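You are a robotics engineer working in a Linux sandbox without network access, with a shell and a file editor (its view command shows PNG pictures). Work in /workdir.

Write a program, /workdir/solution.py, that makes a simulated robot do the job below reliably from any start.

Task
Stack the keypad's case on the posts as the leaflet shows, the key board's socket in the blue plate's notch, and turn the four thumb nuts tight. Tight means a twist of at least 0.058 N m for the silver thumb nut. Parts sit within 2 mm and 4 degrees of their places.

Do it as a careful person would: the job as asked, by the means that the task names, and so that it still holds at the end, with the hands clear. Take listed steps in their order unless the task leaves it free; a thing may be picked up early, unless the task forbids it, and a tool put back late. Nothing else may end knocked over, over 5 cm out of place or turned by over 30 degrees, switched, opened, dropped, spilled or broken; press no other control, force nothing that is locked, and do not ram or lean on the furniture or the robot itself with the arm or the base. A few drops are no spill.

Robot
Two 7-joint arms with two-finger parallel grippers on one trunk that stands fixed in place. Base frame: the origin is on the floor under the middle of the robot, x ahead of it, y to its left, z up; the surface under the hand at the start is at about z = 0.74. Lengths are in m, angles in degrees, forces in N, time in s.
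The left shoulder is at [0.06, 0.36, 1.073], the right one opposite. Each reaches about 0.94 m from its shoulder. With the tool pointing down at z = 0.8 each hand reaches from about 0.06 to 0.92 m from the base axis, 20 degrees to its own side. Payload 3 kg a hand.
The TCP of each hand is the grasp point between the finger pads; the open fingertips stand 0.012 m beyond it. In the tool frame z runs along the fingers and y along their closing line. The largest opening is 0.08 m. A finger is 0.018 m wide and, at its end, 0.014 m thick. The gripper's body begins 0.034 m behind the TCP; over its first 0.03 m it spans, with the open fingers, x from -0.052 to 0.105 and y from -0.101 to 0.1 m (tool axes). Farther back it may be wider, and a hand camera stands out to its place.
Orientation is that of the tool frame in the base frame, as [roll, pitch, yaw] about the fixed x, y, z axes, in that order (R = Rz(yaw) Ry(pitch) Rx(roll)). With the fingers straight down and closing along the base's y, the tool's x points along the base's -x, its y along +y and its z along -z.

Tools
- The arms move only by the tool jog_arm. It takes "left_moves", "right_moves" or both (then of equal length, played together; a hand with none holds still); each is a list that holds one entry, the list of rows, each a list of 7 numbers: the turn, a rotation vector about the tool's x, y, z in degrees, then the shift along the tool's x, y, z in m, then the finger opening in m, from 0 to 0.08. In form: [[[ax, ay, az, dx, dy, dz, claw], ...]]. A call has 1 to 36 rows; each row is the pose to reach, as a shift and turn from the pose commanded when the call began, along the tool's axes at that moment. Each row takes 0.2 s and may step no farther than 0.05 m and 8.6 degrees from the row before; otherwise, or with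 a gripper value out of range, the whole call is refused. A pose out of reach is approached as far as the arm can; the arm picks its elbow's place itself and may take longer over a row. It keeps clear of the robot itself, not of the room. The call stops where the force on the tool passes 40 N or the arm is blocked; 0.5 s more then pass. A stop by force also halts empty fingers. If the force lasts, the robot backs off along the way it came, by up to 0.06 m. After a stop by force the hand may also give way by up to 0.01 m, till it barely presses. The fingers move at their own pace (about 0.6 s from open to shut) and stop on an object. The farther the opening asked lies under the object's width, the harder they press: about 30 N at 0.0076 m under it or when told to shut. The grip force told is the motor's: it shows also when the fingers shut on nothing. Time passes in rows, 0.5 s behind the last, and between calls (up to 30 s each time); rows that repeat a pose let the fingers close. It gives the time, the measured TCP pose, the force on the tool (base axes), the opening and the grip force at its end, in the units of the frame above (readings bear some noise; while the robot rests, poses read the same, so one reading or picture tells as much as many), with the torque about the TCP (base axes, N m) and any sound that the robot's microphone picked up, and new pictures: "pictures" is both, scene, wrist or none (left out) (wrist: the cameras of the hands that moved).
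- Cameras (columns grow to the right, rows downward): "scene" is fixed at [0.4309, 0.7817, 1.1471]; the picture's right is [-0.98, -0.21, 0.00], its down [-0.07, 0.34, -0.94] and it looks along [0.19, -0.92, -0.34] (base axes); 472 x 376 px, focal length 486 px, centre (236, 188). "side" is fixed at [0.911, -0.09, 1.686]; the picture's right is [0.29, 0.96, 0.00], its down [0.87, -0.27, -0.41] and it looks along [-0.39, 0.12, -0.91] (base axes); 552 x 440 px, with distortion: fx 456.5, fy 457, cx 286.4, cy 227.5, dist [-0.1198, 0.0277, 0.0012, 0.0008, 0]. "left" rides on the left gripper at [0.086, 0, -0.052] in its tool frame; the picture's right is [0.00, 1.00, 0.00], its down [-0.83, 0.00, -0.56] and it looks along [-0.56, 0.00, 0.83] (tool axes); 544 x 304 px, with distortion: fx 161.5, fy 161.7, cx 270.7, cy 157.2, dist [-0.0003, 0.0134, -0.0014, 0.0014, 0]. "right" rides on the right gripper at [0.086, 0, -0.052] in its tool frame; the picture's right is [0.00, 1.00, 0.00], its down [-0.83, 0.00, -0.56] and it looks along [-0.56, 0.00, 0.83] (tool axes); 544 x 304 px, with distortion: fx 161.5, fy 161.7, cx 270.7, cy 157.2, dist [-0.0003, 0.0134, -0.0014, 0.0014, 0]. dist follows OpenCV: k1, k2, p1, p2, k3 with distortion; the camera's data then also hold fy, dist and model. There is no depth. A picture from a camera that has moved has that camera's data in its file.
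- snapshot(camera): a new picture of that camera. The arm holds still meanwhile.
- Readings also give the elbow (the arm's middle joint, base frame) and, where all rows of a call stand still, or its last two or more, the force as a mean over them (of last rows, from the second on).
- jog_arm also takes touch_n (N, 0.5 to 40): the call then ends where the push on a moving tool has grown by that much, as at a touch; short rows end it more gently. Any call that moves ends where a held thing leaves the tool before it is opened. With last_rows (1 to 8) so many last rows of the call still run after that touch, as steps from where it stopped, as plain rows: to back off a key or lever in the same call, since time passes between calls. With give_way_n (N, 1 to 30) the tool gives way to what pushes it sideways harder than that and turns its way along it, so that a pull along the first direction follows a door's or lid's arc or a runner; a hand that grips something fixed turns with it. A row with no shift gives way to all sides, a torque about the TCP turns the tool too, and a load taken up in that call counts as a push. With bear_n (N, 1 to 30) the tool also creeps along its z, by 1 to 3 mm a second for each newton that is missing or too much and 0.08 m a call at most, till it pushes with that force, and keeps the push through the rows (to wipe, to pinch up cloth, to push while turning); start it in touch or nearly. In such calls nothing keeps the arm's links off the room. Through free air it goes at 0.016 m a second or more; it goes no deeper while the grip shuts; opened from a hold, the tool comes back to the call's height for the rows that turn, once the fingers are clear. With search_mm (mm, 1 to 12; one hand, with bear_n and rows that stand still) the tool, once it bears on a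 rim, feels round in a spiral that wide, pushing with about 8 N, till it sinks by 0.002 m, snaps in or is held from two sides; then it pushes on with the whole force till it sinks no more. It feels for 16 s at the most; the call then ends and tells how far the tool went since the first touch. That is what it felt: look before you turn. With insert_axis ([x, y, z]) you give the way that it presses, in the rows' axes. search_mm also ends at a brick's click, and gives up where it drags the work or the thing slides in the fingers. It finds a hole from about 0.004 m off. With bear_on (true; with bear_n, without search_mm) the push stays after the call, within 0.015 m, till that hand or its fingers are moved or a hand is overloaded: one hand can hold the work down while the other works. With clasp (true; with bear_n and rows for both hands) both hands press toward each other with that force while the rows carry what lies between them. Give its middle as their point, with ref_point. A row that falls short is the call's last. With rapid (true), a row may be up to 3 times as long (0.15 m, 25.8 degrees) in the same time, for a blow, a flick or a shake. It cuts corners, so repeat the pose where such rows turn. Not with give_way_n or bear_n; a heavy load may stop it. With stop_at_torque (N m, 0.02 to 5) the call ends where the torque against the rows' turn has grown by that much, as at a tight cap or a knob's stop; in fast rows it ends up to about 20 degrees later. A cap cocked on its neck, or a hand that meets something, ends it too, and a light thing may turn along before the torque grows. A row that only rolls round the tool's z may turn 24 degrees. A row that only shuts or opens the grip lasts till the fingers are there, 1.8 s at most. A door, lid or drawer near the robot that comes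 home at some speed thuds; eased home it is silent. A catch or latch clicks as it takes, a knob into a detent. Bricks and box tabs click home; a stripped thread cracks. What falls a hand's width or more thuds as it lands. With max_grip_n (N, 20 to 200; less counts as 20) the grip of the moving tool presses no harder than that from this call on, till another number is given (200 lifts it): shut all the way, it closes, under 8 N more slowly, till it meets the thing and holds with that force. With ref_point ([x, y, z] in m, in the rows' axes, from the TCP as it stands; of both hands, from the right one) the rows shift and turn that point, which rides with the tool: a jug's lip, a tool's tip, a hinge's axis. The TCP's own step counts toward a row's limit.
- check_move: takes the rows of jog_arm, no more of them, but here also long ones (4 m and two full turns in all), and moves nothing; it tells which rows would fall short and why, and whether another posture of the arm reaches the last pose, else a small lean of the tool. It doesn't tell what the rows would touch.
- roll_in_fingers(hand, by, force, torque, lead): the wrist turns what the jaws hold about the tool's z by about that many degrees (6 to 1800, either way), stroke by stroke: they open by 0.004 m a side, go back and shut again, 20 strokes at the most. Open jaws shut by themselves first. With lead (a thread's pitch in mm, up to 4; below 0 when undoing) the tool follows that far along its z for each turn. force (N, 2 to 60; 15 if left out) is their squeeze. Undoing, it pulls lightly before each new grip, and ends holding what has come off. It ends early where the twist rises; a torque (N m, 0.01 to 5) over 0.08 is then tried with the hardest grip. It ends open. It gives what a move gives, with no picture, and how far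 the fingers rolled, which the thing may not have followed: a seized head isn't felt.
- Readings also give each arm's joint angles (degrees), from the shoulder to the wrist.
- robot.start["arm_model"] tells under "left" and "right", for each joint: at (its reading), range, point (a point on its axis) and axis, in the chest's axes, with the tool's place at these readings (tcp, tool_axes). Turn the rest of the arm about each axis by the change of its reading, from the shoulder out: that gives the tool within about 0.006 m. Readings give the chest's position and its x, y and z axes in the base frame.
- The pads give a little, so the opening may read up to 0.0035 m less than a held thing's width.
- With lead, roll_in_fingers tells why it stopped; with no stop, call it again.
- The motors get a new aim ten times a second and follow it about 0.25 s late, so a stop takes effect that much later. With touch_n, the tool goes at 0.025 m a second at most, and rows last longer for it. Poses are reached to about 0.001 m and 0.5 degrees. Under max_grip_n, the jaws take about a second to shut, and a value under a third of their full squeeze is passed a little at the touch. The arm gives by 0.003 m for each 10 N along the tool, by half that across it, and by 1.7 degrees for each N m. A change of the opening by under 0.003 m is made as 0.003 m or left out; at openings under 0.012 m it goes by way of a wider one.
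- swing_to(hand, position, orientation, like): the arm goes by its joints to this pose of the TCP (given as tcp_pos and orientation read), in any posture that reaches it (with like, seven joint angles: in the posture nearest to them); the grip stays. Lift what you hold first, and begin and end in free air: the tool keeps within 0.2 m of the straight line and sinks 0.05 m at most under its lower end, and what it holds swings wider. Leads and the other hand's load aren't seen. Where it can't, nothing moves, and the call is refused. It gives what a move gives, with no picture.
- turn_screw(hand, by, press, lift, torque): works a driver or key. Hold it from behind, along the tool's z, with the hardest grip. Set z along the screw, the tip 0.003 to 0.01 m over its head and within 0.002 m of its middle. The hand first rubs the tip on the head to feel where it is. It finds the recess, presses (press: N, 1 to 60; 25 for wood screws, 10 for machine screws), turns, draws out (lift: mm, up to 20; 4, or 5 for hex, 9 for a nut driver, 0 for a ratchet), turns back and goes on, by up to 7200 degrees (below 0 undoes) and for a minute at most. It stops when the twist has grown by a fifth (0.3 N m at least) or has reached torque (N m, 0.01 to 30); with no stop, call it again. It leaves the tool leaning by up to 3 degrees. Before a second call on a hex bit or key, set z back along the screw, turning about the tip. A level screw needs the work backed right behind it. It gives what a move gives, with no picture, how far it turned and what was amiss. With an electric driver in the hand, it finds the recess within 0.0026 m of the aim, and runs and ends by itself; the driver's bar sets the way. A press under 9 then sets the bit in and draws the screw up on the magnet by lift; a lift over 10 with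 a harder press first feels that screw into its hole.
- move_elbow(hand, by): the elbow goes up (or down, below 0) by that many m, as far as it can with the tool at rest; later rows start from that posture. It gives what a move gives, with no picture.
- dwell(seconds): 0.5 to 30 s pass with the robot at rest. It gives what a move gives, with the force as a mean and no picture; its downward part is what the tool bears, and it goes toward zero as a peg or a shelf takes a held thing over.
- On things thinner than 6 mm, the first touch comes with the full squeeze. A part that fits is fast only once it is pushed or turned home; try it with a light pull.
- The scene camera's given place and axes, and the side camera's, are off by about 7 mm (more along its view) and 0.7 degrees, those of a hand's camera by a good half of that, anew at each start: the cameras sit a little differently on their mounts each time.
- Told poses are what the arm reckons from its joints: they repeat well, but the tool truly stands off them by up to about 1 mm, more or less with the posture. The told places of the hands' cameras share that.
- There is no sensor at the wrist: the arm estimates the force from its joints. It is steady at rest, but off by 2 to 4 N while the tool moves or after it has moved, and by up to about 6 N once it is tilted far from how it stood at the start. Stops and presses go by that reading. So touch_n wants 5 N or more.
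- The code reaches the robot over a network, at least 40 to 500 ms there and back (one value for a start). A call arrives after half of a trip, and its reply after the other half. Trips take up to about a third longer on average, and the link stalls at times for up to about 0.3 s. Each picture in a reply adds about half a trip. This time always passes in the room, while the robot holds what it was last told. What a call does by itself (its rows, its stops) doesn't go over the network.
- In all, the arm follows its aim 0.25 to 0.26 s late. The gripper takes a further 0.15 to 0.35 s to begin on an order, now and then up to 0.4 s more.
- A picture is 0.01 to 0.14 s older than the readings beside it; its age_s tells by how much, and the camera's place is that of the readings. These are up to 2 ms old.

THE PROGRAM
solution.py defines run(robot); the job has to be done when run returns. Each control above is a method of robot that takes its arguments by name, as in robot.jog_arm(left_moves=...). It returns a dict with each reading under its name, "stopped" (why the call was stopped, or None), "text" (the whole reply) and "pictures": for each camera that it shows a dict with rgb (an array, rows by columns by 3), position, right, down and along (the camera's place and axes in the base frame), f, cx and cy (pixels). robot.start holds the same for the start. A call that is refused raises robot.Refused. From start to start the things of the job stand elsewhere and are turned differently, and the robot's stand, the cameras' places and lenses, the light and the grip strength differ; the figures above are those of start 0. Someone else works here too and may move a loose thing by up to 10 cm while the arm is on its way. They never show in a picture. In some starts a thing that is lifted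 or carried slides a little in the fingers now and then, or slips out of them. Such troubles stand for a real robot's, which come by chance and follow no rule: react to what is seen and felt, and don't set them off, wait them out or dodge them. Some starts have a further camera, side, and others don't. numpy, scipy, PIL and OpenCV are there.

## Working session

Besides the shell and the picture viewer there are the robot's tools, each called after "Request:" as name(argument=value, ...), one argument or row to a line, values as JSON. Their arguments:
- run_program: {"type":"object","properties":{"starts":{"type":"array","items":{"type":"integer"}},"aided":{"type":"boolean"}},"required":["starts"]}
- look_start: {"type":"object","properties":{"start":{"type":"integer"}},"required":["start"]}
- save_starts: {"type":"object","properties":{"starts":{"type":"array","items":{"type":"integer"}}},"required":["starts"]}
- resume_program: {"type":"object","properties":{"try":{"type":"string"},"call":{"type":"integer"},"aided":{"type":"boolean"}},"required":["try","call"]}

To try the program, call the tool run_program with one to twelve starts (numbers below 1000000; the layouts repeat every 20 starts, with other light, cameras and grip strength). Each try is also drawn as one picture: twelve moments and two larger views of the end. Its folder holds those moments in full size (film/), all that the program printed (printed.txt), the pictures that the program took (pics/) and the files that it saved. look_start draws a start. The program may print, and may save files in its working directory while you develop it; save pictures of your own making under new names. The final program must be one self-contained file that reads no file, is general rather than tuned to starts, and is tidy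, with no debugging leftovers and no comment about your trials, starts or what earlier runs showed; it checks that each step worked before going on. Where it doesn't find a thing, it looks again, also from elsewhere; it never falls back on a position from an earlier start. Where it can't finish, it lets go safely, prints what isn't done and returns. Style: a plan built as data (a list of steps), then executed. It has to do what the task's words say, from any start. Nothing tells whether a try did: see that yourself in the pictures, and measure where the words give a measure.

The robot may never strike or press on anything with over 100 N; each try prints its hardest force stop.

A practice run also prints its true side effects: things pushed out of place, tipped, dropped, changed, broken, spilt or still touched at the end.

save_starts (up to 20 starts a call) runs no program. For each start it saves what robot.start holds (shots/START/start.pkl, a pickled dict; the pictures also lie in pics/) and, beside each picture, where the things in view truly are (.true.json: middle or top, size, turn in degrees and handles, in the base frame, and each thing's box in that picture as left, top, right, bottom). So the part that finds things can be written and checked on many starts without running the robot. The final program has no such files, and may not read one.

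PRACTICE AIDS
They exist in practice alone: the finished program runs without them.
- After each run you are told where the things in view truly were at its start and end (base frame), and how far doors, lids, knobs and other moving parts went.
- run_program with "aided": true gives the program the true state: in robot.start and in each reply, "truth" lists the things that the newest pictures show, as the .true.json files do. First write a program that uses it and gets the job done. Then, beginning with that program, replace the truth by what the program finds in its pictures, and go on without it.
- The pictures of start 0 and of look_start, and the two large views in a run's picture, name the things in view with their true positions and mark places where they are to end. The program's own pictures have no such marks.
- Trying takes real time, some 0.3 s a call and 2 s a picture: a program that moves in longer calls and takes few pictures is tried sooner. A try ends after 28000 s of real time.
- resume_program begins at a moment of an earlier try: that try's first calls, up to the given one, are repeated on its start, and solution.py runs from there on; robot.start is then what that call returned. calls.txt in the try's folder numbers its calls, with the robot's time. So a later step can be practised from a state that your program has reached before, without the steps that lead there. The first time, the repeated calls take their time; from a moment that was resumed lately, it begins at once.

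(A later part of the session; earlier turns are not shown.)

```bash
cd /workdir && sed -n 1300,1731p solution.py
```

```text
        nuts = []
        for _, score, place in sorted(rated, key=lambda entry: -entry[0] - entry[1]):
            if all(gap(place, other)[0] > 13 * MM for _, other in nuts):
                nuts.append((score, place))
        return nuts

    def seat(self, part, hand):
        return self.stack[hand] @ shift(z=LAYERS[part] * MM)

    def misfit(self, part, place, hand):
        """How far a part is from its seat: aside in m, turned in degrees, and the heights of its two ends in m."""
        local = facing(inverse(self.seat(part, hand)) @ place, np.eye(4))
        heights = apply(local, np.c_[rectangle(*part.size[:2]), np.zeros(4)])[:, 2]
        return np.linalg.norm(local[:2, 3]), abs(heading(local[:3, 0])), {1: heights[:2].max(), -1: heights[2:].max()}

    def plan_grip(self, part, place, hands):
        """A grip that takes the part to its seat or, failing that, to free rails where it can be taken anew."""
        ways, rests = [(0, np.eye(4)), (30 if part.mark else 8, turn("z", 180))], self.bench.rests(part)

        def to_seat(grip, hand):
            goal = grip.above(self.seat(part, hand), part)
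            threaded = (self.stack[hand][2, 3] + POST_TOP - goal[2, 3]) / MM
            return [(cost + max(0.0, 4.5 - threaded), goal @ way) for cost, way in ways[:1 if part.mark else 2] if threaded > 2.5]

        def to_rails(grip, hand):
            height = max(0.0, grip.reach_below(self.bench.frame) - RAIL_TOP) + 1.5 * MM
            return [(cost + 10 * gap(rest, place)[0] + 3 * (rest[0, 3] > self.bench.frame[0, 3] + 0.05), raised(rest @ way, height))
                    for rest in rests for cost, way in ways]

        for grips, goals in ((flat_grips(part, place), to_seat), (chain(flat_grips(part, place), bar_grips(part, place)), to_rails)):
            grip = choose_grip(self.bench, hands, grips, place, goals, part, self.luck)
            if grip:
                return grip
        raise Trouble(f"there is no clear grip on the {part.name}")

    def right_way_round(self, hand, part, place, views):
        """Reads the part's mark, looking from more sides until it is plain."""
        yaws = sorted(heading(place[:3, 0]) + np.array([90, -90, 0, 180]), key=lambda yaw: abs(wrap(yaw - hand.middle_yaw(place))))
        evidence = mark_evidence(part, place, views, self.hiders(part))
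        for yaw in yaws:
            if abs(evidence) >= 1.9:
                break
            evidence += mark_evidence(part, place, [self.look_at(hand, place[:3, 3], yaw, 20, 0.08)], self.hiders(part))
        if abs(evidence) < 0.9:
            raise Trouble(f"cannot tell which way round the {part.name} lies")
        return place if evidence > 0 else place @ turn("z", 180)

    def right_way_on(self, hand, part, place):
        return not part.mark or self.right_way_round(hand, part, place, [])[:3, 0] @ self.bench.frame[:3, 0] > 0

    def fetch(self, part):
        """Looks closely at a part, picks it up and tells the grip."""
        place = self.locate(part)
        self.hint = place[:3, 3]
        try:
            hand = self.plan_grip(part, place, self.hands).hand
        except Trouble:
            hand = self.nearest_hand(place[:3, 3])
        yaw = min(heading(place[:3, 0]) + np.array([90, -90]), key=lambda yaw: abs(wrap(yaw - hand.middle_yaw(place))))
        views = [self.look_at(hand, place[:3, 3], yaw + turned, pitch, 0.07) for turned, pitch in ((60 * hand.side, 0), (0, 10))]
        place = self.recognise(part, views, [self.bench.places.pop(part)])
        if place is None:
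            raise Trouble(f"the {part.name} is no longer where it was")
        self.bench.places[part] = place
        if part.mark:
            place = self.bench.places[part] = self.right_way_round(hand, part, place, views)
        grip = self.plan_grip(part, place, [hand])
        self.travel(hand, grip.before(place, 0.035), grip.wide)
        views.append(hand.look())
        del self.bench.places[part]
        last, joint = (fit(part, place, some, self.hiders(part), play=(2, 2, 0.5, 0.5, 0.5, 2), reaches=(5, 3, 2))
                       for some in (views[-1:], views))
        if not last.good or gap(last.place, place)[0] > 3 * MM:
            raise Trouble(f"the {part.name} has moved")
        self.pick(part, grip, joint.place)
        self.lift_off(hand, part, joint.place)
        return grip

    def lift_off(self, hand, part, place):
        """Draws a part off what it lies on. One that is cocked on the posts is first set level, lest it take them along."""
        if part is not FOAM and self.near_seat(hand, part, place):
            place = raised(facing(self.seat(part, hand), place), max(self.misfit(part, place, hand)[2].values()))
            hand.go(place @ inverse(hand.held), 2 * MM)
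        by_posts = np.linalg.norm((place - self.bench.frame)[:2, 3]) < 0.07
        hand.go(pose(place[:3, 2] * (0.03 if by_posts else 0.01)) @ hand.aim, 0.008)

    def see_load(self, hand):
        """Measures how the part sits in the fingers, where it may have slid or tipped. In the hand's shadow only some
        of its edges show, and so few of the key board's that only a plain change counts."""
        view, part = hand.look(), hand.load
        found = fit(part, view.tool @ hand.held, [view], play=(2, 2, 1, 2, 2, 2), reaches=(6, 4, 2, 2))
        if found.support < 0.7:
            guesses = [view.tool @ shift(x) @ turn("y", pivot) @ hand.held for x in (0, 8 * MM, -8 * MM) for pivot in (0, 12, -12)]
            other = fit_any(part, guesses, [view])
            found = other if other.good and other.support > found.support + 0.1 else found
        slid, turned = gap(found.place, view.tool @ hand.held)
        if part is KEY_BOARD and (not found.good or slid < 2.5 * MM and turned < 2.5):
            return
        if found.support < 0.35:
            raise Trouble(f"the {part.name} is not seen in the fingers")
        hand.held = inverse(view.tool) @ found.place

    def bring_in_line(self, hand, seat):
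        """Carries a part round to one end of the case, from where it comes in along the rows of posts."""
        start = hand.tool @ hand.held
        x, y, _ = apply(inverse(seat), start[:3, 3])
        end, obstacles = np.copysign(0.128, y), self.bench.obstacles()
        corners = [moved(start, apply(seat, (x, end, 0)))] * int(abs(y) < 0.11) + [seat @ shift(y=end)]
        for corner in corners if abs(x) > 0.02 else []:
            tool = self.bench.lifted_clear(hand, at_height(corner, start[2, 3]) @ inverse(hand.held), obstacles)
            if hand.strain(tool) < 4.5:
                self.carry(hand, tool @ hand.held)

    def lower_onto_posts(self, grip):
        hand, part = grip.hand, grip.hand.load
        seat = facing(self.seat(part, hand), grip.goal)
        over = raised(seat, 5 * MM if part is FOAM else POST_TOP - LAYERS[part] * MM)
        self.bring_in_line(hand, seat)
        self.carry(hand, raised(over, 0.018))
        for x, y in SEARCH_PATTERN:
            if part is not FOAM:
                self.see_load(hand)
            aside = shift(x, y)
            hand.go(raised(over, 5 * MM) @ aside @ inverse(hand.held), 0.01)
            grip.pinch = inverse(hand.held)
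            short = hand.feel(grip.above(seat, part) @ aside @ grip.pinch, step=3 * MM)
            if not hand.holds():
                raise Trouble(f"the {part.name} has left the fingers")
            if short < 2 * MM or (hand.tool @ hand.held)[2, 3] < over[2, 3] - 6 * MM:
                self.hint = seat[:3, 3]
                return self.release(hand, grip.loose)
            hand.go(raised(over, 7 * MM) @ grip.pinch, 0.01)
        raise Trouble(f"the {part.name} does not go onto the posts")

    def square_pad(self, hand, place):
        """Gathers the pad into the window, along and then across, with the fingertips just above the plate."""
        seat = self.seat(FOAM, hand)
        for yaw, size, start in ((0, FOAM.size[1], moved(seat, [*place[:2, 3], seat[2, 3]])), (90, FOAM.size[0], seat)):
            pinch = min((tool_pose((0, 0, 16 * MM), yaw + way) for way in (0, 180)), key=lambda pinch: hand.strain(seat @ pinch))
            self.travel(hand, raised(start @ pinch, 0.035), min(0.08, size + 0.026))
            hand.go(raised(start @ pinch, 0.012))
            if hand.sink(start @ pinch):
                hand.play(hand.line(hand.aim, seat @ pinch, 3 * MM), touch_n=9)
                hand.grip(size)
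            self.release(hand, hand.claw + 5 * MM)

    def pad_seated(self, hand, place):
        """Tells whether the pad lies flat in its window; if not, squares it up."""
        seat = self.bench.places[FOAM] = self.seat(FOAM, hand)
        top = apply(seat, FOAM.thickness * UP)
        if self.misfit(FOAM, place, hand)[0] < 2.5 * MM and self.touch(hand, top, yaw=0, opening=0.04) < top[2] + 1.4 * MM:
            return True
        self.square_pad(hand, place)
        return False

    def plate_seated(self, hand, part, place, views):
        """Tells whether a plate on the posts has come right down. Where the pictures leave a doubt, both its ends are
        felt, which also presses down a plate that hangs."""
        seat, heights = self.seat(part, hand), self.misfit(part, place, hand)[2]
        doubt = max(map(abs, heights.values()))
        if doubt > 1.8 * MM:
            felt = [self.touch(hand, apply(place, (0, end * 0.043, part.thickness)), 12) for end in sorted(heights, key=heights.get)[::-1]]
            if doubt > 5 * MM or max(abs(height - seat[2, 3] - part.thickness) for height in felt) > 1.2 * MM:
                return False
        self.follow_posts(hand, part, place, views)
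        return True

    def follow_posts(self, hand, part, place, views):
        """A seated plate shows where the posts stand."""
        guess = at_height(level(place), self.seat(part, hand)[2, 3])
        flat = fit(part, guess, views, self.hiders(part), play=(2, 2, 0.4, 0.3, 0.3, 2), reaches=(4, 3, 2, 2))
        self.stack[hand] = at_height(level(flat.place), self.stack[hand][2, 3])
        self.bench.places[part] = self.seat(part, hand)

    def near_seat(self, hand, part, place):
        aside, turned, _ = self.misfit(part, place, hand)
        return aside < 0.025 and turned < 25 if part is FOAM else aside < 3.5 * MM and turned < 4

    def view_layer(self, hand, part, yaws):
        """The pose of the top part of the stack, and the views that show it."""
        seat = self.seat(part, hand)
        views = [self.look_at(hand, seat[:3, 3], yaw * hand.side, 0, 0.06) for yaw in yaws]
        place = self.recognise(part, views, [raised(seat, height * MM) for height in (0, 9, 18, 27)])
        return place, views

    def settle(self, hand, part):
        """Looks at a part that has been put on the stack and helps it home; tells whether it lies in its place."""
        for _ in range(3):
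            place, views = self.view_layer(hand, part, (-90, -20))
            if place is None:
                self.bench.places.pop(part, None)
                raise Trouble(f"the {part.name} is not seen on the posts")
            self.bench.places[part] = place
            if not self.near_seat(hand, part, place):
                return False
            if self.pad_seated(hand, place) if part is FOAM else self.plate_seated(hand, part, place, views):
                self.hint = None
                return True
        return False

    def lower_into_nest(self, hand, place):
        """Takes the case by its top plates, sets it straight over the nest and wiggles it in."""
        pinch = min((tool_pose((0, 0, 7 * MM), yaw) for yaw in (90, -90)), key=lambda pinch: hand.strain(place @ pinch))
        tool, home = place @ pinch, raised(self.nest[hand], LAYERS[RED] * MM) @ pinch
        self.travel(hand, raised(tool, 0.035), 0.07)
        hand.go(raised(tool, 12 * MM))
        if hand.sink(tool):
            hand.grip(RED.size[0] - 8 * MM)
            for goal in (at_height(tool, home[2, 3] + 7 * MM), raised(home, 7 * MM)):
                hand.go(goal, 1.5 * MM)
            if hand.feel(home, step=1.5 * MM) > 1.5 * MM:
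                ring = [home @ shift(np.cos(turned) * MM, np.sin(turned) * MM, -1 * MM) for turned in np.radians(range(0, 720, 45))]
                hand.play(ring + [home], touch_n=20)
        self.release(hand, 0.07)

    def seat_case(self, hand):
        """Measures where the stacked case stands. One that rides on the rim of its nest is first put back in."""
        for _ in range(4):
            place, views = self.view_layer(hand, RED, np.array([50, -20, -90, -160]) - 10 * (self.attempt % 3))
            if place is None:
                raise Trouble("the top of the case is not to be seen")
            if max(self.misfit(RED, place, hand)[2].values()) < 1.8 * MM:
                return self.follow_posts(hand, RED, place, views)
            self.bench.places[RED] = place
            self.lower_into_nest(hand, place)
        raise Trouble("the case does not sit in its nest")

    def stack_part(self, part):
        place = self.locate(part)
        hand = self.nearest_hand(place[:3, 3])
        if self.near_seat(hand, part, place) and self.right_way_on(hand, part, place) and self.settle(hand, part):
            return
        for _ in range(3):
            grip = self.fetch(part)
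            if gap(grip.goal, self.seat(part, grip.hand))[0] < 0.03:
                self.lower_onto_posts(grip)
                if self.settle(grip.hand, part):
                    return
            else:
                self.put_down(grip)
                self.bench.places[part] = at_height(grip.goal, self.bench.frame[2, 3] + RAIL_TOP)
        raise Trouble(f"the {part.name} does not come to lie in its place")


# ---------------------------------------------------------------- the nuts

NUT_HEIGHT = Nut.TOP - Nut.FOOT
THREAD_PITCH = 0.7
TWISTS = (0.095, 0.075)     # N m, both over the 0.058 that counts as tight; the lesser is for fingers that slip


class Job(Stacker):

    def __init__(self, robot):
        super().__init__(robot)
        self.leads = []         # spots at which a loose nut may lie, the likeliest first

    def post(self, number, hand):
        """The frame in which a post leaves the top of the case."""
        x, y = POSTS[number]
        return self.stack[hand] @ shift(x * MM, y * MM, CASE_TOP)

    def measure_case(self):
        for hand in sorted(self.hands, key=lambda hand: np.linalg.norm(hand.shoulder - self.bench.frame[:3, 3])):
            self.seat_case(hand)

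    def search_nuts(self):
        """Looks round where a nut was lost, or else all over the kit; tells where loose nuts may lie."""
        if self.hint is None:
            count, least = 24, 0.07
            looks = [(hand, target, yaw, 0.1) for hand, target in self.survey_targets() for yaw in (20, -100)]
        else:
            count, least, lost = 10, 0.13, np.r_[self.hint[:2], self.bench.frame[2, 3]]
            looks = [(self.nearest_hand(lost), lost, yaw, 0.11) for yaw in (30, -60, -150)]
        self.hint = None
        views = [self.look_at(hand, target, (yaw - 20 * (self.attempt % 3)) * hand.side, 10, distance)
                 for hand, target, yaw, distance in looks]
        return [place for score, place in self.spot_nuts(views, count) if score > least]

    def inspect_nut(self, lead):
        """The pose of the loose nut at a lead, seen closely from all round; None if there is none."""
        bench, hand = self.bench, self.nearest_hand(lead[:3, 3])
        spot = lead[:3, 3] - Nut.resting(angle(lead[:3, 2], UP), 0)[:3, 3]
        bench.forget_nut(spot)
        solids = bench.solids()
        bench.nuts.append(lead)
        ways = [(yaw * hand.side, pitch, 0.05) for yaw, pitch in ((45, 10), (-25, -15), (-95, 10), (-165, -15))]
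        views = [self.look_at(hand, spot, *way) for way in ways if bench.viewpoint(hand, spot, *way) is not None]
        bench.forget_nut(spot)
        score, place = nut_near([NutSight(view, solids) for view in views], spot, 14 * MM)
        if score < 0.15 or any(gap(place, nut)[0] < 13 * MM for nut in bench.hung.values()):
            return None
        bench.nuts.append(place)
        return place

    def next_nut(self):
        """A loose nut: the one last handled, else one seen earlier, else one found by a new search."""
        ruled_out = []
        for _ in range(4):
            known = self.leads or (self.bench.nuts[:] if self.hint is None else [])
            leads, self.leads = known or self.search_nuts(), []
            for lead in [lead for lead in leads if all(gap(lead, other)[0] > 8 * MM for other in ruled_out)][:5]:
                place = self.inspect_nut(lead)
                if place is not None:
                    return place
                ruled_out.append(lead)
        raise Trouble("no loose thumb nut is to be seen")

    def fetch_nut(self, number):
        """Picks up a nut, collar down; one that lies otherwise is first turned over on the board, step by step."""
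        def to_post(grip, hand):
            over = self.post(number, hand) @ shift(z=2 * MM - Nut.FOOT)
            return [(abs(yaw + 90) / 60, over @ turn("z", yaw * hand.side - yaw_and_lean(grip.pinch)[0])) for yaw in (-90, -30, -150)]

        for _ in range(6):
            place = self.next_nut()
            spots, hands, direct = self.bench.bare_spots(place), [self.nearest_hand(place[:3, 3])], None
            if angle(place[:3, 2], UP) < 20:
                direct = choose_grip(self.bench, hands, nut_grips(place, range(-16, 17, 8), 0.25), place, to_post, place, self.luck)
            grip = direct or choose_grip(self.bench, self.hands, nut_grips(place, range(-32, 49, 8), 0.02), place,
                                         lambda grip, hand: righting_goals(grip, hand, spots, place), place, self.luck)
            if not grip:
                raise Trouble("there is no clear grip on the thumb nut")
            self.travel(grip.hand, grip.before(place, 0.03), grip.wide)
            self.bench.forget_nut(place[:3, 3])
            self.hint = place[:3, 3]
            self.pick(Nut, grip, place)
            grip.hand.go(raised(grip.hand.aim, 0.014), 0.007)
            if direct:
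                return grip
            self.put_down(grip)
            self.leads = [raised(grip.goal, -1 * MM)]
            self.bench.nuts.append(self.leads[0])
        raise Trouble("the thumb nut does not come to stand on its collar")

    def hang_nut(self, number, grip):
        """Lowers the nut, feeling round for the post if need be, until the thread takes it. It is let go there, for
        lifting it again would lift the case."""
        hand = grip.hand
        tip = at_height(grip.goal, self.stack[hand][2, 3] + POST_TOP - Nut.FOOT)
        self.carry(hand, raised(tip, 0.014))
        hand.go(raised(tip, 3 * MM) @ inverse(hand.held), 6 * MM)
        if hand.feel(raised(tip, -7 * MM) @ inverse(hand.held), 6, 1.5 * MM) > 5 * MM:
            hand.jog([hand.aim] * 4, bear_n=6, search_mm=3, insert_axis=(-hand.aim[2, :3]).tolist())
        self.hint = tip[:3, 3]
        self.release(hand, grip.wide, 0.015)

    def sees_nut(self, number, hand):
        """Looks whether a nut stands upright on a post, and keeps a note of it."""
        bench, post = self.bench, self.post(number, hand)
        places = [post @ shift(z=height * MM - Nut.FOOT) for height in (4, 2, 0)]
        bench.hung[number] = places[0]
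        views = [self.look_at(hand, post[:3, 3] + NUT_HEIGHT * UP, yaw * hand.side, 0, 0.05) for yaw in (-20, -110)]
        del bench.hung[number]
        sights = [NutSight(view, [(bench.places[KEY_BOARD], b) for b in KEYS] + bench.hung_solids()) for view in views]
        if max(rate_nut(sights, place, 4 * MM, 0.5 * MM)[0] for place in places) > 0.25:
            bench.forget_nut(post[:3, 3])
            bench.hung[number], self.hint = places[0], None
        return number in bench.hung

    def nut_gap(self, number, hand):
        """By touch, how far the nut on a post stands off the case."""
        post = self.post(number, hand)
        height = self.touch(hand, post[:3, 3] + (NUT_HEIGHT + 2 * MM) * UP) - post[2, 3] - NUT_HEIGHT
        if not -3.5 * MM < height < 4.5 * MM:
            raise Trouble("the thumb nut is not felt where it belongs")
        return height

    def turn_nut(self, number, hand, height):
        """Turns the nut until it takes the twist twice running; the hand is centred anew for each spell. Gripping can
        rock the nut back a little, so it ends with a plain turn forward."""
        pinch = tool_pose(self.post(number, hand)[:3, 3] + (NUT_HEIGHT + 12 * MM - 4.5 * MM) * UP, -90 * hand.side)
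        self.travel(hand, raised(pinch, height + 0.02), 0.026)
        if not hand.sink(raised(pinch, height)):
            raise Trouble("the fingers met something on their way down round the thumb nut")
        stops = 0
        for _ in range(7):
            reply = self.robot.roll_in_fingers(hand=hand.name, by=720, force=25, torque=TWISTS[self.attempt > 3], lead=THREAD_PITCH)
            stopped = hand.read(reply)
            hand.aim, hand.claw = hand.tool, 0.026
            stops = stops + 1 if stopped and "torque asked" in stopped else 0
            if stopped and not stops:
                break
            height = max(0.0, height - reply["fingers rolled"] / 360 * THREAD_PITCH * MM)
            hand.go(tool_pose(raised(pinch, height)[:3, 3], yaw_and_lean(hand.tool)[0]))
            if stops == 2:
                hand.go(raised(pinch, height))
                hand.grip(2 * Nut.RADIUS - 8 * MM)
                hand.jog([hand.aim @ turn("z", degrees) for degrees in range(2, 26, 2)], stop_at_torque=0.25)
                return self.release(hand, 0.026, 0.015)
        raise Trouble(f"the thumb nut does not come tight: {stopped or 'it turns on and on'}")

    def fasten(self, number):
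        """Puts a nut on a post unless one is there, turns it tight and feels that it has come down on the case."""
        hand = self.nearest_hand(self.post(number, self.hands[0])[:3, 3])
        if self.attempt:
            self.measure_case()
        if not (self.attempt and self.sees_nut(number, hand)):
            self.hang_nut(number, self.fetch_nut(number))
            if not self.sees_nut(number, hand):
                raise Trouble("the thumb nut has not stayed on its post")
        self.turn_nut(number, hand, self.nut_gap(number, hand))
        if self.nut_gap(number, hand) > 0.5 * MM:
            raise Trouble("the thumb nut has not come down on the case")


PLAN = ([("find the kit", Job.find_kit),
         ("get the left hand ready", Job.prepare, 0),
         ("get the right hand ready", Job.prepare, 1),
         ("survey the parts", Job.survey)]
        + [(f"stack the {part.name}", Job.stack_part, part) for part in LAYERS if part is not BRASS]
        + [("measure where the case stands", Job.measure_case)]
        + [(f"put on nut {number + 1} and turn it tight", Job.fasten, number) for number in range(len(POSTS))]
        + [("check that the case sits in its nest", Job.measure_case),
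           ("take the hands clear", Job.clear_hands)])
ATTEMPTS = 7


def run(robot):
    job = Job(robot)
    for number, (title, action, *arguments) in enumerate(PLAN):
        for job.attempt in range(ATTEMPTS):
            try:
                action(job, *arguments)
                break
            except Exception as trouble:    # whatever it is, the hands have to let go safely
                print(f"Trouble, trying to {title}: {trouble}")
                job.recover()
        else:
            print("Not done:", "; ".join(step[0] for step in PLAN[number:]))
            return
    print("Done: the case is stacked and its four nuts are tight.")
```

```bash
cd /workdir && cp solution.py tmp/final_v2.py && rm -rf tmp/src_v2 && cp -r src tmp/src_v2
```

```text
(no output)
```

Request:
run_program(
  starts=[412,413,414,415,416,417,418,419,420,421,422,423],
  aided=false,
)

```text
start 412: the program ran to its end; ended at 1757 s after 573 calls; force stops 0; side effects: none; picture: runs/053_start412/film.png
truly, at the start (base frame, m): purple case plate middle [0.518, 0.181, 0.758], turned -90.0 degrees; blue case plate middle [0.602, -0.281, 0.758], turned -90.0 degrees; white key board middle [0.643, 0.038, 0.759], turned 90.0 degrees; teal case plate middle [0.434, -0.281, 0.758], turned -90.0 degrees; green case plate middle [0.602, 0.181, 0.758], turned -90.0 degrees; yellow case plate middle [0.602, -0.139, 0.758], turned -90.0 degrees; orange case plate middle [0.434, 0.181, 0.758], turned -90.0 degrees; red case plate middle [0.518, -0.281, 0.758], turned -90.0 degrees; grey foam pad middle [0.434, 0.054, 0.758], turned -90.0 degrees; silver thumb nut middle [0.424, -0.07, 0.756], turned 20.0 degrees; silver thumb nut middle [0.514,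 0.081, 0.756], turned -177.0 degrees; silver thumb nut middle [0.542, 0.037, 0.756], turned 87.0 degrees; silver thumb nut middle [0.531, -0.186, 0.756], turned -178.0 degrees; leaflet middle [0.787, -0.076, 0.873], turned -88.0 degrees; brass bottom plate middle [0.518, -0.05, 0.767], turned -90.0 degrees; second keyboard half middle [0.598, 0.587, 0.761], turned -90.0 degrees
truly, at the end (base frame, m): purple case plate middle [0.518, -0.051, 0.758], turned -90.0 degrees; blue case plate middle [0.518, -0.05, 0.76], turned -90.0 degrees; white key board middle [0.518, -0.051, 0.772], turned -90.0 degrees; teal case plate middle [0.518, -0.05, 0.765], turned -90.0 degrees; green case plate middle [0.517, -0.051, 0.768], turned -90.0 degrees; yellow case plate middle [0.517, -0.051, 0.771], turned -90.0 degrees; orange case plate middle [0.518, -0.051, 0.774], turned -90.0 degrees; red case plate middle [0.518, -0.05, 0.777], turned -90.0 degrees; grey foam pad middle [0.516, -0.051, 0.758], turned -90.0 degrees; silver thumb nut middle [0.538, -0.1, 0.785], turned -65.0 degrees; silver thumb nut middle [0.498, -0.1, 0.785], turned -27.0 degrees; silver thumb nut middle [0.498, -0.002, 0.785], turned 22.0 degrees; silver thumb nut middle [0.538, -0.002, 0.785], turned -141.0 degrees; green plug middle [0.484, 0.535, 0.745], turned -90.0 degrees; green cable middle [0.388, 0.585, 0.743]; second keyboard half middle [0.598, 0.587, 0.761], turned -90.0 degrees
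Done: the case is stacked and its four nuts are tight.

start 413: the program ran to its end; ended at 1912 s after 662 calls; force stops 0; side effects: none; picture: runs/053_start413/film.png
truly, at the start (base frame, m): purple case plate middle [0.618, 0.181, 0.758], turned -90.0 degrees; blue case plate middle [0.702, -0.281, 0.758], turned -90.0 degrees; white key board middle [0.702, 0.039, 0.768], turned -90.0 degrees; teal case plate middle [0.534, -0.281, 0.758], turned -90.0 degrees; green case plate middle [0.702, 0.181, 0.758], turned -90.0 degrees; yellow case plate middle [0.702, -0.139, 0.758], turned -90.0 degrees; orange case plate middle [0.534, 0.181, 0.758], turned -90.0 degrees; red case plate middle [0.618, -0.281, 0.758], turned -90.0 degrees; grey foam pad middle [0.534, 0.054, 0.758], turned -90.0 degrees; silver thumb nut middle [0.576, 0.049, 0.756], turned 82.0 degrees; silver thumb nut middle [0.52, -0.006, 0.756], turned 41.0 degrees; silver thumb nut middle [0.626, -0.161, 0.756], turned -115.0 degrees; silver thumb nut middle [0.566, -0.129, 0.756], turned 94.0 degrees; brass bottom plate middle [0.618, -0.05, 0.767], turned -90.0 degrees; black kit board middle [0.618, -0.05, 0.749], turned -90.0 degrees; leaflet middle [0.875, 0.0, 0.873], turned -96.0 degrees
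truly, at the end (base frame, m): purple case plate middle [0.617, -0.051, 0.758], turned -90.0 degrees; blue case plate middle [0.618, -0.051, 0.76], turned -90.0 degrees; white key board middle [0.618, -0.051, 0.772], turned -90.0 degrees; teal case plate middle [0.618, -0.05, 0.765], turned -90.0 degrees; green case plate middle [0.618, -0.05, 0.768], turned -90.0 degrees; yellow case plate middle [0.618, -0.05, 0.771], turned -90.0 degrees; orange case plate middle [0.618, -0.051, 0.773], turned -90.0 degrees; red case plate middle [0.618, -0.05, 0.776], turned -90.0 degrees; grey foam pad middle [0.618, -0.05, 0.758], turned -90.0 degrees; silver thumb nut middle [0.598, -0.099, 0.784], turned 118.0 degrees; silver thumb nut middle [0.598, -0.001, 0.784], turned -84.0 degrees; silver thumb nut middle [0.638, -0.001, 0.785], turned -114.0 degrees; silver thumb nut middle [0.638, -0.099, 0.785], turned 72.0 degrees; green cable middle [0.488, 0.585, 0.743]; second keyboard half middle [0.698, 0.587, 0.761], turned -90.0 degrees
Trouble, trying to stack the foam pad: the foam pad has moved
Done: the case is stacked and its four nuts are tight.

start 414: the program ran to its end; ended at 1750 s after 586 calls; force stops 0; side effects: none; picture: runs/053_start414/film.png
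truly, at the start (base frame, m): purple case plate middle [0.518, 0.181, 0.758], turned -90.0 degrees; blue case plate middle [0.602, -0.281, 0.758], turned -90.0 degrees; white key board middle [0.611, 0.009, 0.767], turned 66.0 degrees; teal case plate middle [0.434, -0.281, 0.758], turned -90.0 degrees; green case plate middle [0.602, 0.181, 0.758], turned -90.0 degrees; yellow case plate middle [0.602, -0.139, 0.758], turned -90.0 degrees; orange case plate middle [0.434, 0.181, 0.758], turned -90.0 degrees; red case plate middle [0.518, -0.281, 0.758], turned -90.0 degrees; grey foam pad middle [0.434, 0.054, 0.758], turned -90.0 degrees; silver thumb nut middle [0.49, 0.059, 0.756], turned 59.0 degrees; silver thumb nut middle [0.434, -0.078, 0.756], turned -90.0 degrees; silver thumb nut middle [0.505, -0.186, 0.756], turned 152.0 degrees; silver thumb nut middle [0.52, -0.138, 0.756], turned -1.0 degrees; brass bottom plate middle [0.518, -0.05, 0.767], turned -90.0 degrees; black kit board middle [0.518, -0.05, 0.749], turned -90.0 degrees; leaflet middle [0.784, -0.025, 0.873], turned -91.0 degrees
truly, at the end (base frame, m): purple case plate middle [0.517, -0.051, 0.758], turned -90.0 degrees; blue case plate middle [0.517, -0.05, 0.76], turned -90.0 degrees; white key board middle [0.518, -0.05, 0.772], turned -90.0 degrees; teal case plate middle [0.518, -0.05, 0.765], turned -90.0 degrees; green case plate middle [0.518, -0.05, 0.768], turned -90.0 degrees; yellow case plate middle [0.517, -0.05, 0.771], turned -90.0 degrees; orange case plate middle [0.517, -0.05, 0.774], turned -90.0 degrees; red case plate middle [0.518, -0.051, 0.776], turned -90.0 degrees; grey foam pad middle [0.518, -0.052, 0.758], turned -90.0 degrees; silver thumb nut middle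 [0.538, -0.001, 0.785], turned 94.0 degrees; silver thumb nut middle [0.498, -0.1, 0.784], turned 170.0 degrees; silver thumb nut middle [0.538, -0.099, 0.785], turned 153.0 degrees; silver thumb nut middle [0.498, -0.002, 0.784], turned -111.0 degrees; green plug middle [0.484, 0.535, 0.745], turned -90.0 degrees; green cable middle [0.388, 0.585, 0.743]; second keyboard half middle [0.598, 0.587, 0.761], turned -90.0 degrees
Done: the case is stacked and its four nuts are tight.

start 415: the program ran to its end; ended at 1891 s after 569 calls; force stops 0; side effects: none; picture: runs/053_start415/film.png
truly, at the start (base frame, m): purple case plate middle [0.718, 0.281, 0.758], turned -90.0 degrees; blue case plate middle [0.802, -0.181, 0.758], turned -90.0 degrees; white key board middle [0.802, 0.139, 0.768], turned -90.0 degrees; teal case plate middle [0.634, -0.181, 0.758], turned -90.0 degrees; green case plate middle [0.802, 0.281, 0.758], turned -90.0 degrees; yellow case plate middle [0.802, -0.039, 0.758], turned -90.0 degrees; orange case plate middle [0.634, 0.281, 0.758], turned -90.0 degrees; red case plate middle [0.718, -0.181, 0.758], turned -90.0 degrees; grey foam pad middle [0.634, 0.154, 0.758], turned -90.0 degrees; silver thumb nut middle [0.623, 0.084, 0.756], turned 144.0 degrees; silver thumb nut middle [0.634, 0.022, 0.756], turned -90.0 degrees; silver thumb nut middle [0.663, -0.037, 0.756], turned -54.0 degrees; silver thumb nut middle [0.657, -0.097, 0.756], turned -41.0 degrees; brass bottom plate middle [0.718, 0.05, 0.767], turned -90.0 degrees; black kit board middle [0.718, 0.05, 0.749], turned -90.0 degrees
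truly, at the end (base frame, m): purple case plate middle [0.719, 0.05, 0.758], turned -90.0 degrees; blue case plate middle [0.718, 0.05, 0.76], turned -90.0 degrees; white key board middle [0.719, 0.049, 0.772], turned -90.0 degrees; teal case plate middle [0.718, 0.05, 0.765], turned -90.0 degrees; green case plate middle [0.718, 0.05, 0.768], turned -90.0 degrees; yellow case plate middle [0.718, 0.05, 0.771], turned -90.0 degrees; orange case plate middle [0.718, 0.05, 0.773], turned -90.0 degrees; red case plate middle [0.718, 0.05, 0.776], turned -90.0 degrees; grey foam pad middle [0.719, 0.05, 0.758], turned -90.0 degrees; silver thumb nut middle [0.698, 0.001, 0.784], turned -97.0 degrees; silver thumb nut middle [0.738, 0.001, 0.785], turned -95.0 degrees; silver thumb nut middle [0.699, 0.099, 0.784], turned -141.0 degrees; silver thumb nut middle [0.739, 0.099, 0.785], turned -108.0 degrees; green cable middle [0.588, 0.685, 0.743]; green plug middle [0.684, 0.635, 0.745], turned -90.0 degrees
Done: the case is stacked and its four nuts are tight.

start 416: the program ran to its end; ended at 1819 s after 604 calls; force stops 0; side effects: none; picture: runs/053_start416/film.png
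truly, at the start (base frame, m): purple case plate middle [0.618, 0.231, 0.758], turned -90.0 degrees; blue case plate middle [0.702, -0.231, 0.758], turned -90.0 degrees; white key board middle [0.702, 0.089, 0.768], turned -90.0 degrees; teal case plate middle [0.534, -0.231, 0.758], turned -90.0 degrees; green case plate middle [0.702, 0.231, 0.758], turned -90.0 degrees; yellow case plate middle [0.702, -0.089, 0.758], turned -90.0 degrees; orange case plate middle [0.534, 0.231, 0.758], turned -90.0 degrees; red case plate middle [0.618, -0.231, 0.758], turned -90.0 degrees; grey foam pad middle [0.534, 0.104, 0.758], turned -90.0 degrees; silver thumb nut middle [0.513, 0.04, 0.756], turned 61.0 degrees; silver thumb nut middle [0.545, -0.005, 0.756], turned 5.0 degrees; silver thumb nut middle [0.556, -0.07, 0.756], turned -136.0 degrees; silver thumb nut middle [0.644, -0.131, 0.756], turned -62.0 degrees; brass bottom plate middle [0.618, 0.0, 0.767], turned -90.0 degrees; black kit board middle [0.618, 0.0, 0.749], turned -90.0 degrees; leaflet middle [0.875, 0.024, 0.873], turned -85.0 degrees
truly, at the end (base frame, m): purple case plate middle [0.617, -0.001, 0.758], turned -90.0 degrees; blue case plate middle [0.617, -0.001, 0.76], turned -90.0 degrees; white key board middle [0.618, 0.0, 0.772], turned -90.0 degrees; teal case plate middle [0.617, 0.0, 0.765], turned -90.0 degrees; green case plate middle [0.617, -0.001, 0.768], turned -90.0 degrees; yellow case plate middle [0.617, 0.0, 0.771], turned -90.0 degrees; orange case plate middle [0.617, -0.001, 0.774], turned -90.0 degrees; red case plate middle [0.617, 0.0, 0.776], turned -90.0 degrees; grey foam pad middle [0.616, -0.001, 0.758], turned -90.0 degrees; silver thumb nut middle [0.597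, -0.049, 0.784], turned -65.0 degrees; silver thumb nut middle [0.637, 0.049, 0.785], turned -47.0 degrees; silver thumb nut middle [0.597, 0.049, 0.784], turned 163.0 degrees; silver thumb nut middle [0.637, -0.049, 0.785], turned -55.0 degrees; green cable middle [0.488, 0.635, 0.743]; second keyboard half middle [0.698, 0.637, 0.761], turned -90.0 degrees
Done: the case is stacked and its four nuts are tight.

start 417: the program ran to its end; ended at 1767 s after 602 calls; force stops 0; side effects: none; picture: runs/053_start417/film.png
truly, at the start (base frame, m): purple case plate middle [0.668, 0.131, 0.758], turned -90.0 degrees; blue case plate middle [0.752, -0.331, 0.758], turned -90.0 degrees; white key board middle [0.752, -0.011, 0.768], turned -90.0 degrees; teal case plate middle [0.584, -0.331, 0.758], turned -90.0 degrees; green case plate middle [0.752, 0.131, 0.758], turned -90.0 degrees; yellow case plate middle [0.752, -0.189, 0.758], turned -90.0 degrees; orange case plate middle [0.584, 0.131, 0.758], turned -90.0 degrees; red case plate middle [0.668, -0.331, 0.758], turned -90.0 degrees; grey foam pad middle [0.584, 0.004, 0.758], turned -90.0 degrees; silver thumb nut middle [0.661, 0.018, 0.756], turned 29.0 degrees; silver thumb nut middle [0.654, -0.018, 0.756], turned -133.0 degrees; silver thumb nut middle [0.69, -0.226, 0.756], turned -161.0 degrees; silver thumb nut middle [0.524, -0.161, 0.746], turned 68.0 degrees; brass bottom plate middle [0.668, -0.1, 0.767], turned -90.0 degrees; black kit board middle [0.668, -0.1, 0.749], turned -90.0 degrees; green plug middle [0.634, 0.485, 0.745], turned -90.0 degrees
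truly, at the end (base frame, m): purple case plate middle [0.669, -0.101, 0.758], turned -90.0 degrees; blue case plate middle [0.668, -0.1, 0.76], turned -90.0 degrees; white key board middle [0.669, -0.1, 0.772], turned -90.0 degrees; teal case plate middle [0.669, -0.101, 0.765], turned -90.0 degrees; green case plate middle [0.669, -0.101, 0.768], turned -90.0 degrees; yellow case plate middle [0.669, -0.101, 0.771], turned -89.0 degrees; orange case plate middle [0.669, -0.1, 0.774], turned -90.0 degrees; red case plate middle [0.669, -0.1, 0.777], turned -90.0 degrees; grey foam pad middle [0.67, -0.101, 0.758], turned -89.0 degrees; silver thumb nut middle [0.689, -0.15, 0.785], turned -67.0 degrees; silver thumb nut middle [0.649, -0.15, 0.784], turned 82.0 degrees; silver thumb nut middle [0.689, -0.052, 0.785], turned -150.0 degrees; silver thumb nut middle [0.649, -0.052, 0.784], turned 179.0 degrees; green cable middle [0.538, 0.535, 0.743]; second keyboard half middle [0.748, 0.537, 0.761], turned -90.0 degrees
Done: the case is stacked and its four nuts are tight.

start 418: the program ran to its end; ended at 1865 s after 577 calls; force stops 0; side effects: none; picture: runs/053_start418/film.png
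truly, at the start (base frame, m): purple case plate middle [0.668, 0.231, 0.758], turned -90.0 degrees; blue case plate middle [0.752, -0.231, 0.758], turned -90.0 degrees; white key board middle [0.71, 0.109, 0.765], turned 166.0 degrees; teal case plate middle [0.584, -0.231, 0.758], turned -90.0 degrees; green case plate middle [0.752, 0.231, 0.758], turned -90.0 degrees; yellow case plate middle [0.752, -0.089, 0.758], turned -90.0 degrees; orange case plate middle [0.584, 0.231, 0.758], turned -90.0 degrees; red case plate middle [0.668, -0.231, 0.758], turned -90.0 degrees; grey foam pad middle [0.584, 0.104, 0.758], turned -90.0 degrees; silver thumb nut middle [0.615, -0.002, 0.756], turned 163.0 degrees; silver thumb nut middle [0.569, -0.011, 0.756], turned 34.0 degrees; silver thumb nut middle [0.682, -0.096, 0.756], turned -119.0 degrees; silver thumb nut middle [0.543, -0.09, 0.746], turned 179.0 degrees; brass bottom plate middle [0.668, 0.0, 0.767], turned -90.0 degrees; black kit board middle [0.668, 0.0, 0.749], turned -90.0 degrees
truly, at the end (base frame, m): purple case plate middle [0.669, 0.0, 0.758], turned -90.0 degrees; blue case plate middle [0.669, 0.0, 0.76], turned -90.0 degrees; white key board middle [0.669, 0.0, 0.772], turned -90.0 degrees; teal case plate middle [0.669, 0.0, 0.765], turned -90.0 degrees; green case plate middle [0.669, 0.0, 0.767], turned -90.0 degrees; yellow case plate middle [0.669, 0.0, 0.77], turned -90.0 degrees; orange case plate middle [0.669, 0.0, 0.773], turned -90.0 degrees; red case plate middle [0.669, 0.0, 0.776], turned -90.0 degrees; grey foam pad middle [0.67, 0.0, 0.758], turned -90.0 degrees; silver thumb nut middle [0.689, -0.049, 0.785], turned 6.0 degrees; silver thumb nut middle [0.649, 0.049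, 0.784], turned -153.0 degrees; silver thumb nut middle [0.689, 0.049, 0.785], turned -151.0 degrees; silver thumb nut middle [0.649, -0.049, 0.784], turned 24.0 degrees; green cable middle [0.538, 0.635, 0.743]; green plug middle [0.634, 0.585, 0.745], turned -90.0 degrees; green plug middle [0.634, 0.685, 0.745], turned -90.0 degrees
Done: the case is stacked and its four nuts are tight.

start 419: the program ran to its end; ended at 1640 s after 562 calls; force stops 0; side effects: none; picture: runs/053_start419/film.png
truly, at the start (base frame, m): purple case plate middle [0.618, 0.231, 0.758], turned -90.0 degrees; blue case plate middle [0.702, -0.231, 0.758], turned -90.0 degrees; white key board middle [0.702, 0.089, 0.768], turned -90.0 degrees; teal case plate middle [0.534, -0.231, 0.758], turned -90.0 degrees; green case plate middle [0.702, 0.231, 0.758], turned -90.0 degrees; yellow case plate middle [0.702, -0.089, 0.758], turned -90.0 degrees; orange case plate middle [0.534, 0.231, 0.758], turned -90.0 degrees; red case plate middle [0.618, -0.231, 0.758], turned -90.0 degrees; grey foam pad middle [0.534, 0.104, 0.758], turned -90.0 degrees; silver thumb nut middle [0.588, 0.108, 0.756], turned -105.0 degrees; silver thumb nut middle [0.547, 0.026, 0.756], turned -56.0 degrees; silver thumb nut middle [0.504, -0.029, 0.756], turned 86.0 degrees; silver thumb nut middle [0.564, -0.096, 0.756], turned -132.0 degrees; brass bottom plate middle [0.618, 0.0, 0.767], turned -90.0 degrees; black kit board middle [0.618, 0.0, 0.749], turned -90.0 degrees; green plug middle [0.584, 0.585, 0.745], turned -90.0 degrees
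truly, at the end (base frame, m): purple case plate middle [0.619, -0.001, 0.758], turned -89.0 degrees; blue case plate middle [0.618, 0.0, 0.76], turned -90.0 degrees; white key board middle [0.619, -0.001, 0.772], turned -90.0 degrees; teal case plate middle [0.618, 0.0, 0.765], turned -90.0 degrees; green case plate middle [0.619, -0.001, 0.768], turned -90.0 degrees; yellow case plate middle [0.618, 0.0, 0.771], turned -90.0 degrees; orange case plate middle [0.618, -0.001, 0.774], turned -90.0 degrees; red case plate middle [0.618, 0.0, 0.777], turned -90.0 degrees; grey foam pad middle [0.617, 0.0, 0.758], turned -89.0 degrees; silver thumb nut middle [0.639, -0.049, 0.785], turned 124.0 degrees; silver thumb nut middle [0.638, 0.049, 0.785], turned -9.0 degrees; silver thumb nut middle [0.599, -0.049, 0.784], turned 39.0 degrees; silver thumb nut middle [0.598, 0.049, 0.785], turned 93.0 degrees; green cable middle [0.488, 0.635, 0.743]; green plug middle [0.584, 0.585, 0.745], turned -90.0 degrees; second keyboard half middle [0.698, 0.637, 0.761], turned -90.0 degrees
Done: the case is stacked and its four nuts are tight.

start 420: the program ran to its end; ended at 1728 s after 565 calls; force stops 0; side effects: none; picture: runs/053_start420/film.png
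truly, at the start (base frame, m): purple case plate middle [0.668, 0.231, 0.758], turned -90.0 degrees; blue case plate middle [0.752, -0.231, 0.758], turned -90.0 degrees; white key board middle [0.752, 0.089, 0.768], turned -90.0 degrees; teal case plate middle [0.584, -0.231, 0.758], turned -90.0 degrees; green case plate middle [0.752, 0.231, 0.758], turned -90.0 degrees; yellow case plate middle [0.752, -0.089, 0.758], turned -90.0 degrees; orange case plate middle [0.584, 0.231, 0.758], turned -90.0 degrees; red case plate middle [0.668, -0.231, 0.758], turned -90.0 degrees; grey foam pad middle [0.584, 0.104, 0.758], turned -90.0 degrees; silver thumb nut middle [0.668, 0.082, 0.756], turned 19.0 degrees; silver thumb nut middle [0.62, -0.027, 0.756], turned -92.0 degrees; silver thumb nut middle [0.617, -0.097, 0.756], turned -152.0 degrees; silver thumb nut middle [0.728, 0.006, 0.756], turned 136.0 degrees; brass bottom plate middle [0.668, 0.0, 0.767], turned -90.0 degrees; black kit board middle [0.668, 0.0, 0.749], turned -90.0 degrees; green plug middle [0.634, 0.585, 0.745], turned -90.0 degrees
truly, at the end (base frame, m): purple case plate middle [0.668, 0.0, 0.758], turned -90.0 degrees; blue case plate middle [0.668, 0.0, 0.76], turned -90.0 degrees; white key board middle [0.668, 0.0, 0.772], turned -90.0 degrees; teal case plate middle [0.668, 0.0, 0.765], turned -90.0 degrees; green case plate middle [0.668, 0.0, 0.768], turned -90.0 degrees; yellow case plate middle [0.668, 0.0, 0.77], turned -90.0 degrees; orange case plate middle [0.668, 0.0, 0.773], turned -90.0 degrees; red case plate middle [0.668, 0.0, 0.776], turned -90.0 degrees; grey foam pad middle [0.669, 0.0, 0.758], turned -90.0 degrees; silver thumb nut middle [0.648, -0.049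, 0.784], turned 113.0 degrees; silver thumb nut middle [0.648, 0.049, 0.784], turned -149.0 degrees; silver thumb nut middle [0.688, 0.049, 0.785], turned -127.0 degrees; silver thumb nut middle [0.688, -0.049, 0.785], turned -34.0 degrees; green cable middle [0.538, 0.635, 0.743]; green plug middle [0.634, 0.585, 0.745], turned -90.0 degrees; green plug middle [0.634, 0.685, 0.745], turned -90.0 degrees
Done: the case is stacked and its four nuts are tight.

start 421: the program ran to its end; ended at 2016 s after 610 calls; force stops 0; side effects: none; picture: runs/053_start421/film.png
truly, at the start (base frame, m): purple case plate middle [0.568, 0.231, 0.758], turned -90.0 degrees; blue case plate middle [0.652, -0.231, 0.758], turned -90.0 degrees; white key board middle [0.661, 0.1, 0.768], turned 78.0 degrees; teal case plate middle [0.484, -0.231, 0.758], turned -90.0 degrees; green case plate middle [0.652, 0.231, 0.758], turned -90.0 degrees; yellow case plate middle [0.652, -0.089, 0.758], turned -90.0 degrees; orange case plate middle [0.484, 0.231, 0.758], turned -90.0 degrees; red case plate middle [0.568, -0.231, 0.758], turned -90.0 degrees; grey foam pad middle [0.484, 0.104, 0.758], turned -90.0 degrees; silver thumb nut middle [0.465, -0.013, 0.756], turned -46.0 degrees; silver thumb nut middle [0.517, -0.025, 0.756], turned 38.0 degrees; silver thumb nut middle [0.469, -0.099, 0.756], turned -4.0 degrees; silver thumb nut middle [0.421, -0.144, 0.748], turned 18.0 degrees; brass bottom plate middle [0.568, 0.0, 0.767], turned -90.0 degrees; black kit board middle [0.568, 0.0, 0.749], turned -90.0 degrees; leaflet middle [0.814, 0.053, 0.873], turned -89.0 degrees
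truly, at the end (base frame, m): purple case plate middle [0.568, 0.0, 0.758], turned -90.0 degrees; blue case plate middle [0.568, -0.001, 0.76], turned -90.0 degrees; white key board middle [0.568, 0.0, 0.772], turned -90.0 degrees; teal case plate middle [0.568, 0.0, 0.765], turned -90.0 degrees; green case plate middle [0.568, 0.0, 0.768], turned -90.0 degrees; yellow case plate middle [0.568, 0.0, 0.771], turned -90.0 degrees; orange case plate middle [0.568, 0.0, 0.774], turned -90.0 degrees; red case plate middle [0.568, 0.0, 0.777], turned -90.0 degrees; grey foam pad middle [0.569, 0.0, 0.758], turned -90.0 degrees; silver thumb nut middle [0.588, -0.049, 0.785], turned -69.0 degrees; silver thumb nut middle [0.548, 0.049, 0.785], turned 52.0 degrees; silver thumb nut middle [0.588, 0.049, 0.785], turned 26.0 degrees; silver thumb nut middle [0.548, -0.049, 0.785], turned 2.0 degrees; green plug middle [0.534, 0.585, 0.745], turned -90.0 degrees; green cable middle [0.438, 0.635, 0.743]; green plug middle [0.534, 0.685, 0.745], turned -90.0 degrees
Done: the case is stacked and its four nuts are tight.

start 422: the program ran to its end; ended at 1722 s after 600 calls; force stops 0; side effects: none; picture: runs/053_start422/film.png
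truly, at the start (base frame, m): purple case plate middle [0.718, 0.181, 0.758], turned -90.0 degrees; blue case plate middle [0.802, -0.281, 0.758], turned -90.0 degrees; white key board middle [0.802, 0.039, 0.768], turned -90.0 degrees; teal case plate middle [0.634, -0.281, 0.758], turned -90.0 degrees; green case plate middle [0.802, 0.181, 0.758], turned -90.0 degrees; yellow case plate middle [0.802, -0.139, 0.758], turned -90.0 degrees; orange case plate middle [0.634, 0.181, 0.758], turned -90.0 degrees; red case plate middle [0.718, -0.281, 0.758], turned -90.0 degrees; grey foam pad middle [0.634, 0.054, 0.758], turned -90.0 degrees; silver thumb nut middle [0.724, 0.036, 0.756], turned -88.0 degrees; silver thumb nut middle [0.652, -0.006, 0.756], turned -110.0 degrees; silver thumb nut middle [0.611, -0.013, 0.756], turned 68.0 degrees; silver thumb nut middle [0.679, -0.168, 0.756], turned 130.0 degrees; brass bottom plate middle [0.718, -0.05, 0.767], turned -90.0 degrees; black kit board middle [0.718, -0.05, 0.749], turned -90.0 degrees
truly, at the end (base frame, m): purple case plate middle [0.719, -0.05, 0.758], turned -90.0 degrees; blue case plate middle [0.718, -0.05, 0.76], turned -90.0 degrees; white key board middle [0.719, -0.05, 0.772], turned -90.0 degrees; teal case plate middle [0.718, -0.05, 0.765], turned -90.0 degrees; green case plate middle [0.718, -0.049, 0.768], turned -90.0 degrees; yellow case plate middle [0.718, -0.049, 0.771], turned -90.0 degrees; orange case plate middle [0.718, -0.05, 0.774], turned -90.0 degrees; red case plate middle [0.718, -0.049, 0.777], turned -90.0 degrees; grey foam pad middle [0.719, -0.049, 0.758], turned -89.0 degrees; silver thumb nut middle [0.698, -0.099, 0.784], turned 142.0 degrees; silver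 thumb nut middle [0.698, -0.001, 0.784], turned -158.0 degrees; silver thumb nut middle [0.738, -0.099, 0.785], turned 83.0 degrees; silver thumb nut middle [0.738, -0.001, 0.785], turned 146.0 degrees; green cable middle [0.588, 0.585, 0.743]
Trouble, trying to stack the red plate: the right hand did not arrive: stopped in row 4 (right hand): the held thing left the tool; the commanded pose is now the measured one
Done: the case is stacked and its four nuts are tight.

start 423: the program ran to its end; ended at 1930 s after 635 calls; force stops 0; side effects: none; picture: runs/053_start423/film.png
truly, at the start (base frame, m): purple case plate middle [0.718, 0.331, 0.758], turned -90.0 degrees; blue case plate middle [0.802, -0.131, 0.758], turned -90.0 degrees; white key board middle [0.758, 0.214, 0.765], turned 178.0 degrees; teal case plate middle [0.634, -0.131, 0.758], turned -90.0 degrees; green case plate middle [0.802, 0.331, 0.758], turned -90.0 degrees; yellow case plate middle [0.802, 0.011, 0.758], turned -90.0 degrees; orange case plate middle [0.634, 0.331, 0.758], turned -90.0 degrees; red case plate middle [0.718, -0.131, 0.758], turned -90.0 degrees; grey foam pad middle [0.634, 0.204, 0.758], turned -90.0 degrees; silver thumb nut middle [0.67, 0.186, 0.756], turned -101.0 degrees; silver thumb nut middle [0.658, 0.07, 0.756], turned -111.0 degrees; silver thumb nut middle [0.672, -0.008, 0.756], turned 100.0 degrees; silver thumb nut middle [0.586, 0.219, 0.748], turned 85.0 degrees; brass bottom plate middle [0.718, 0.1, 0.767], turned -90.0 degrees; black kit board middle [0.718, 0.1, 0.749], turned -90.0 degrees; green plug middle [0.684, 0.685, 0.745], turned -90.0 degrees
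truly, at the end (base frame, m): purple case plate middle [0.718, 0.1, 0.758], turned -90.0 degrees; blue case plate middle [0.717, 0.1, 0.76], turned -90.0 degrees; white key board middle [0.717, 0.1, 0.772], turned -90.0 degrees; teal case plate middle [0.717, 0.1, 0.765], turned -90.0 degrees; green case plate middle [0.717, 0.1, 0.768], turned -90.0 degrees; yellow case plate middle [0.717, 0.1, 0.77], turned -90.0 degrees; orange case plate middle [0.718, 0.1, 0.773], turned -90.0 degrees; red case plate middle [0.717, 0.1, 0.776], turned -90.0 degrees; grey foam pad middle [0.716, 0.099, 0.758], turned -90.0 degrees; silver thumb nut middle [0.737, 0.051, 0.785], turned -169.0 degrees; silver thumb nut middle [0.698, 0.149, 0.784], turned 155.0 degrees; silver thumb nut middle [0.738, 0.149, 0.785], turned 20.0 degrees; silver thumb nut middle [0.697, 0.051, 0.784], turned -89.0 degrees; green cable middle [0.588, 0.735, 0.743]
Done: the case is stacked and its four nuts are tight.
```

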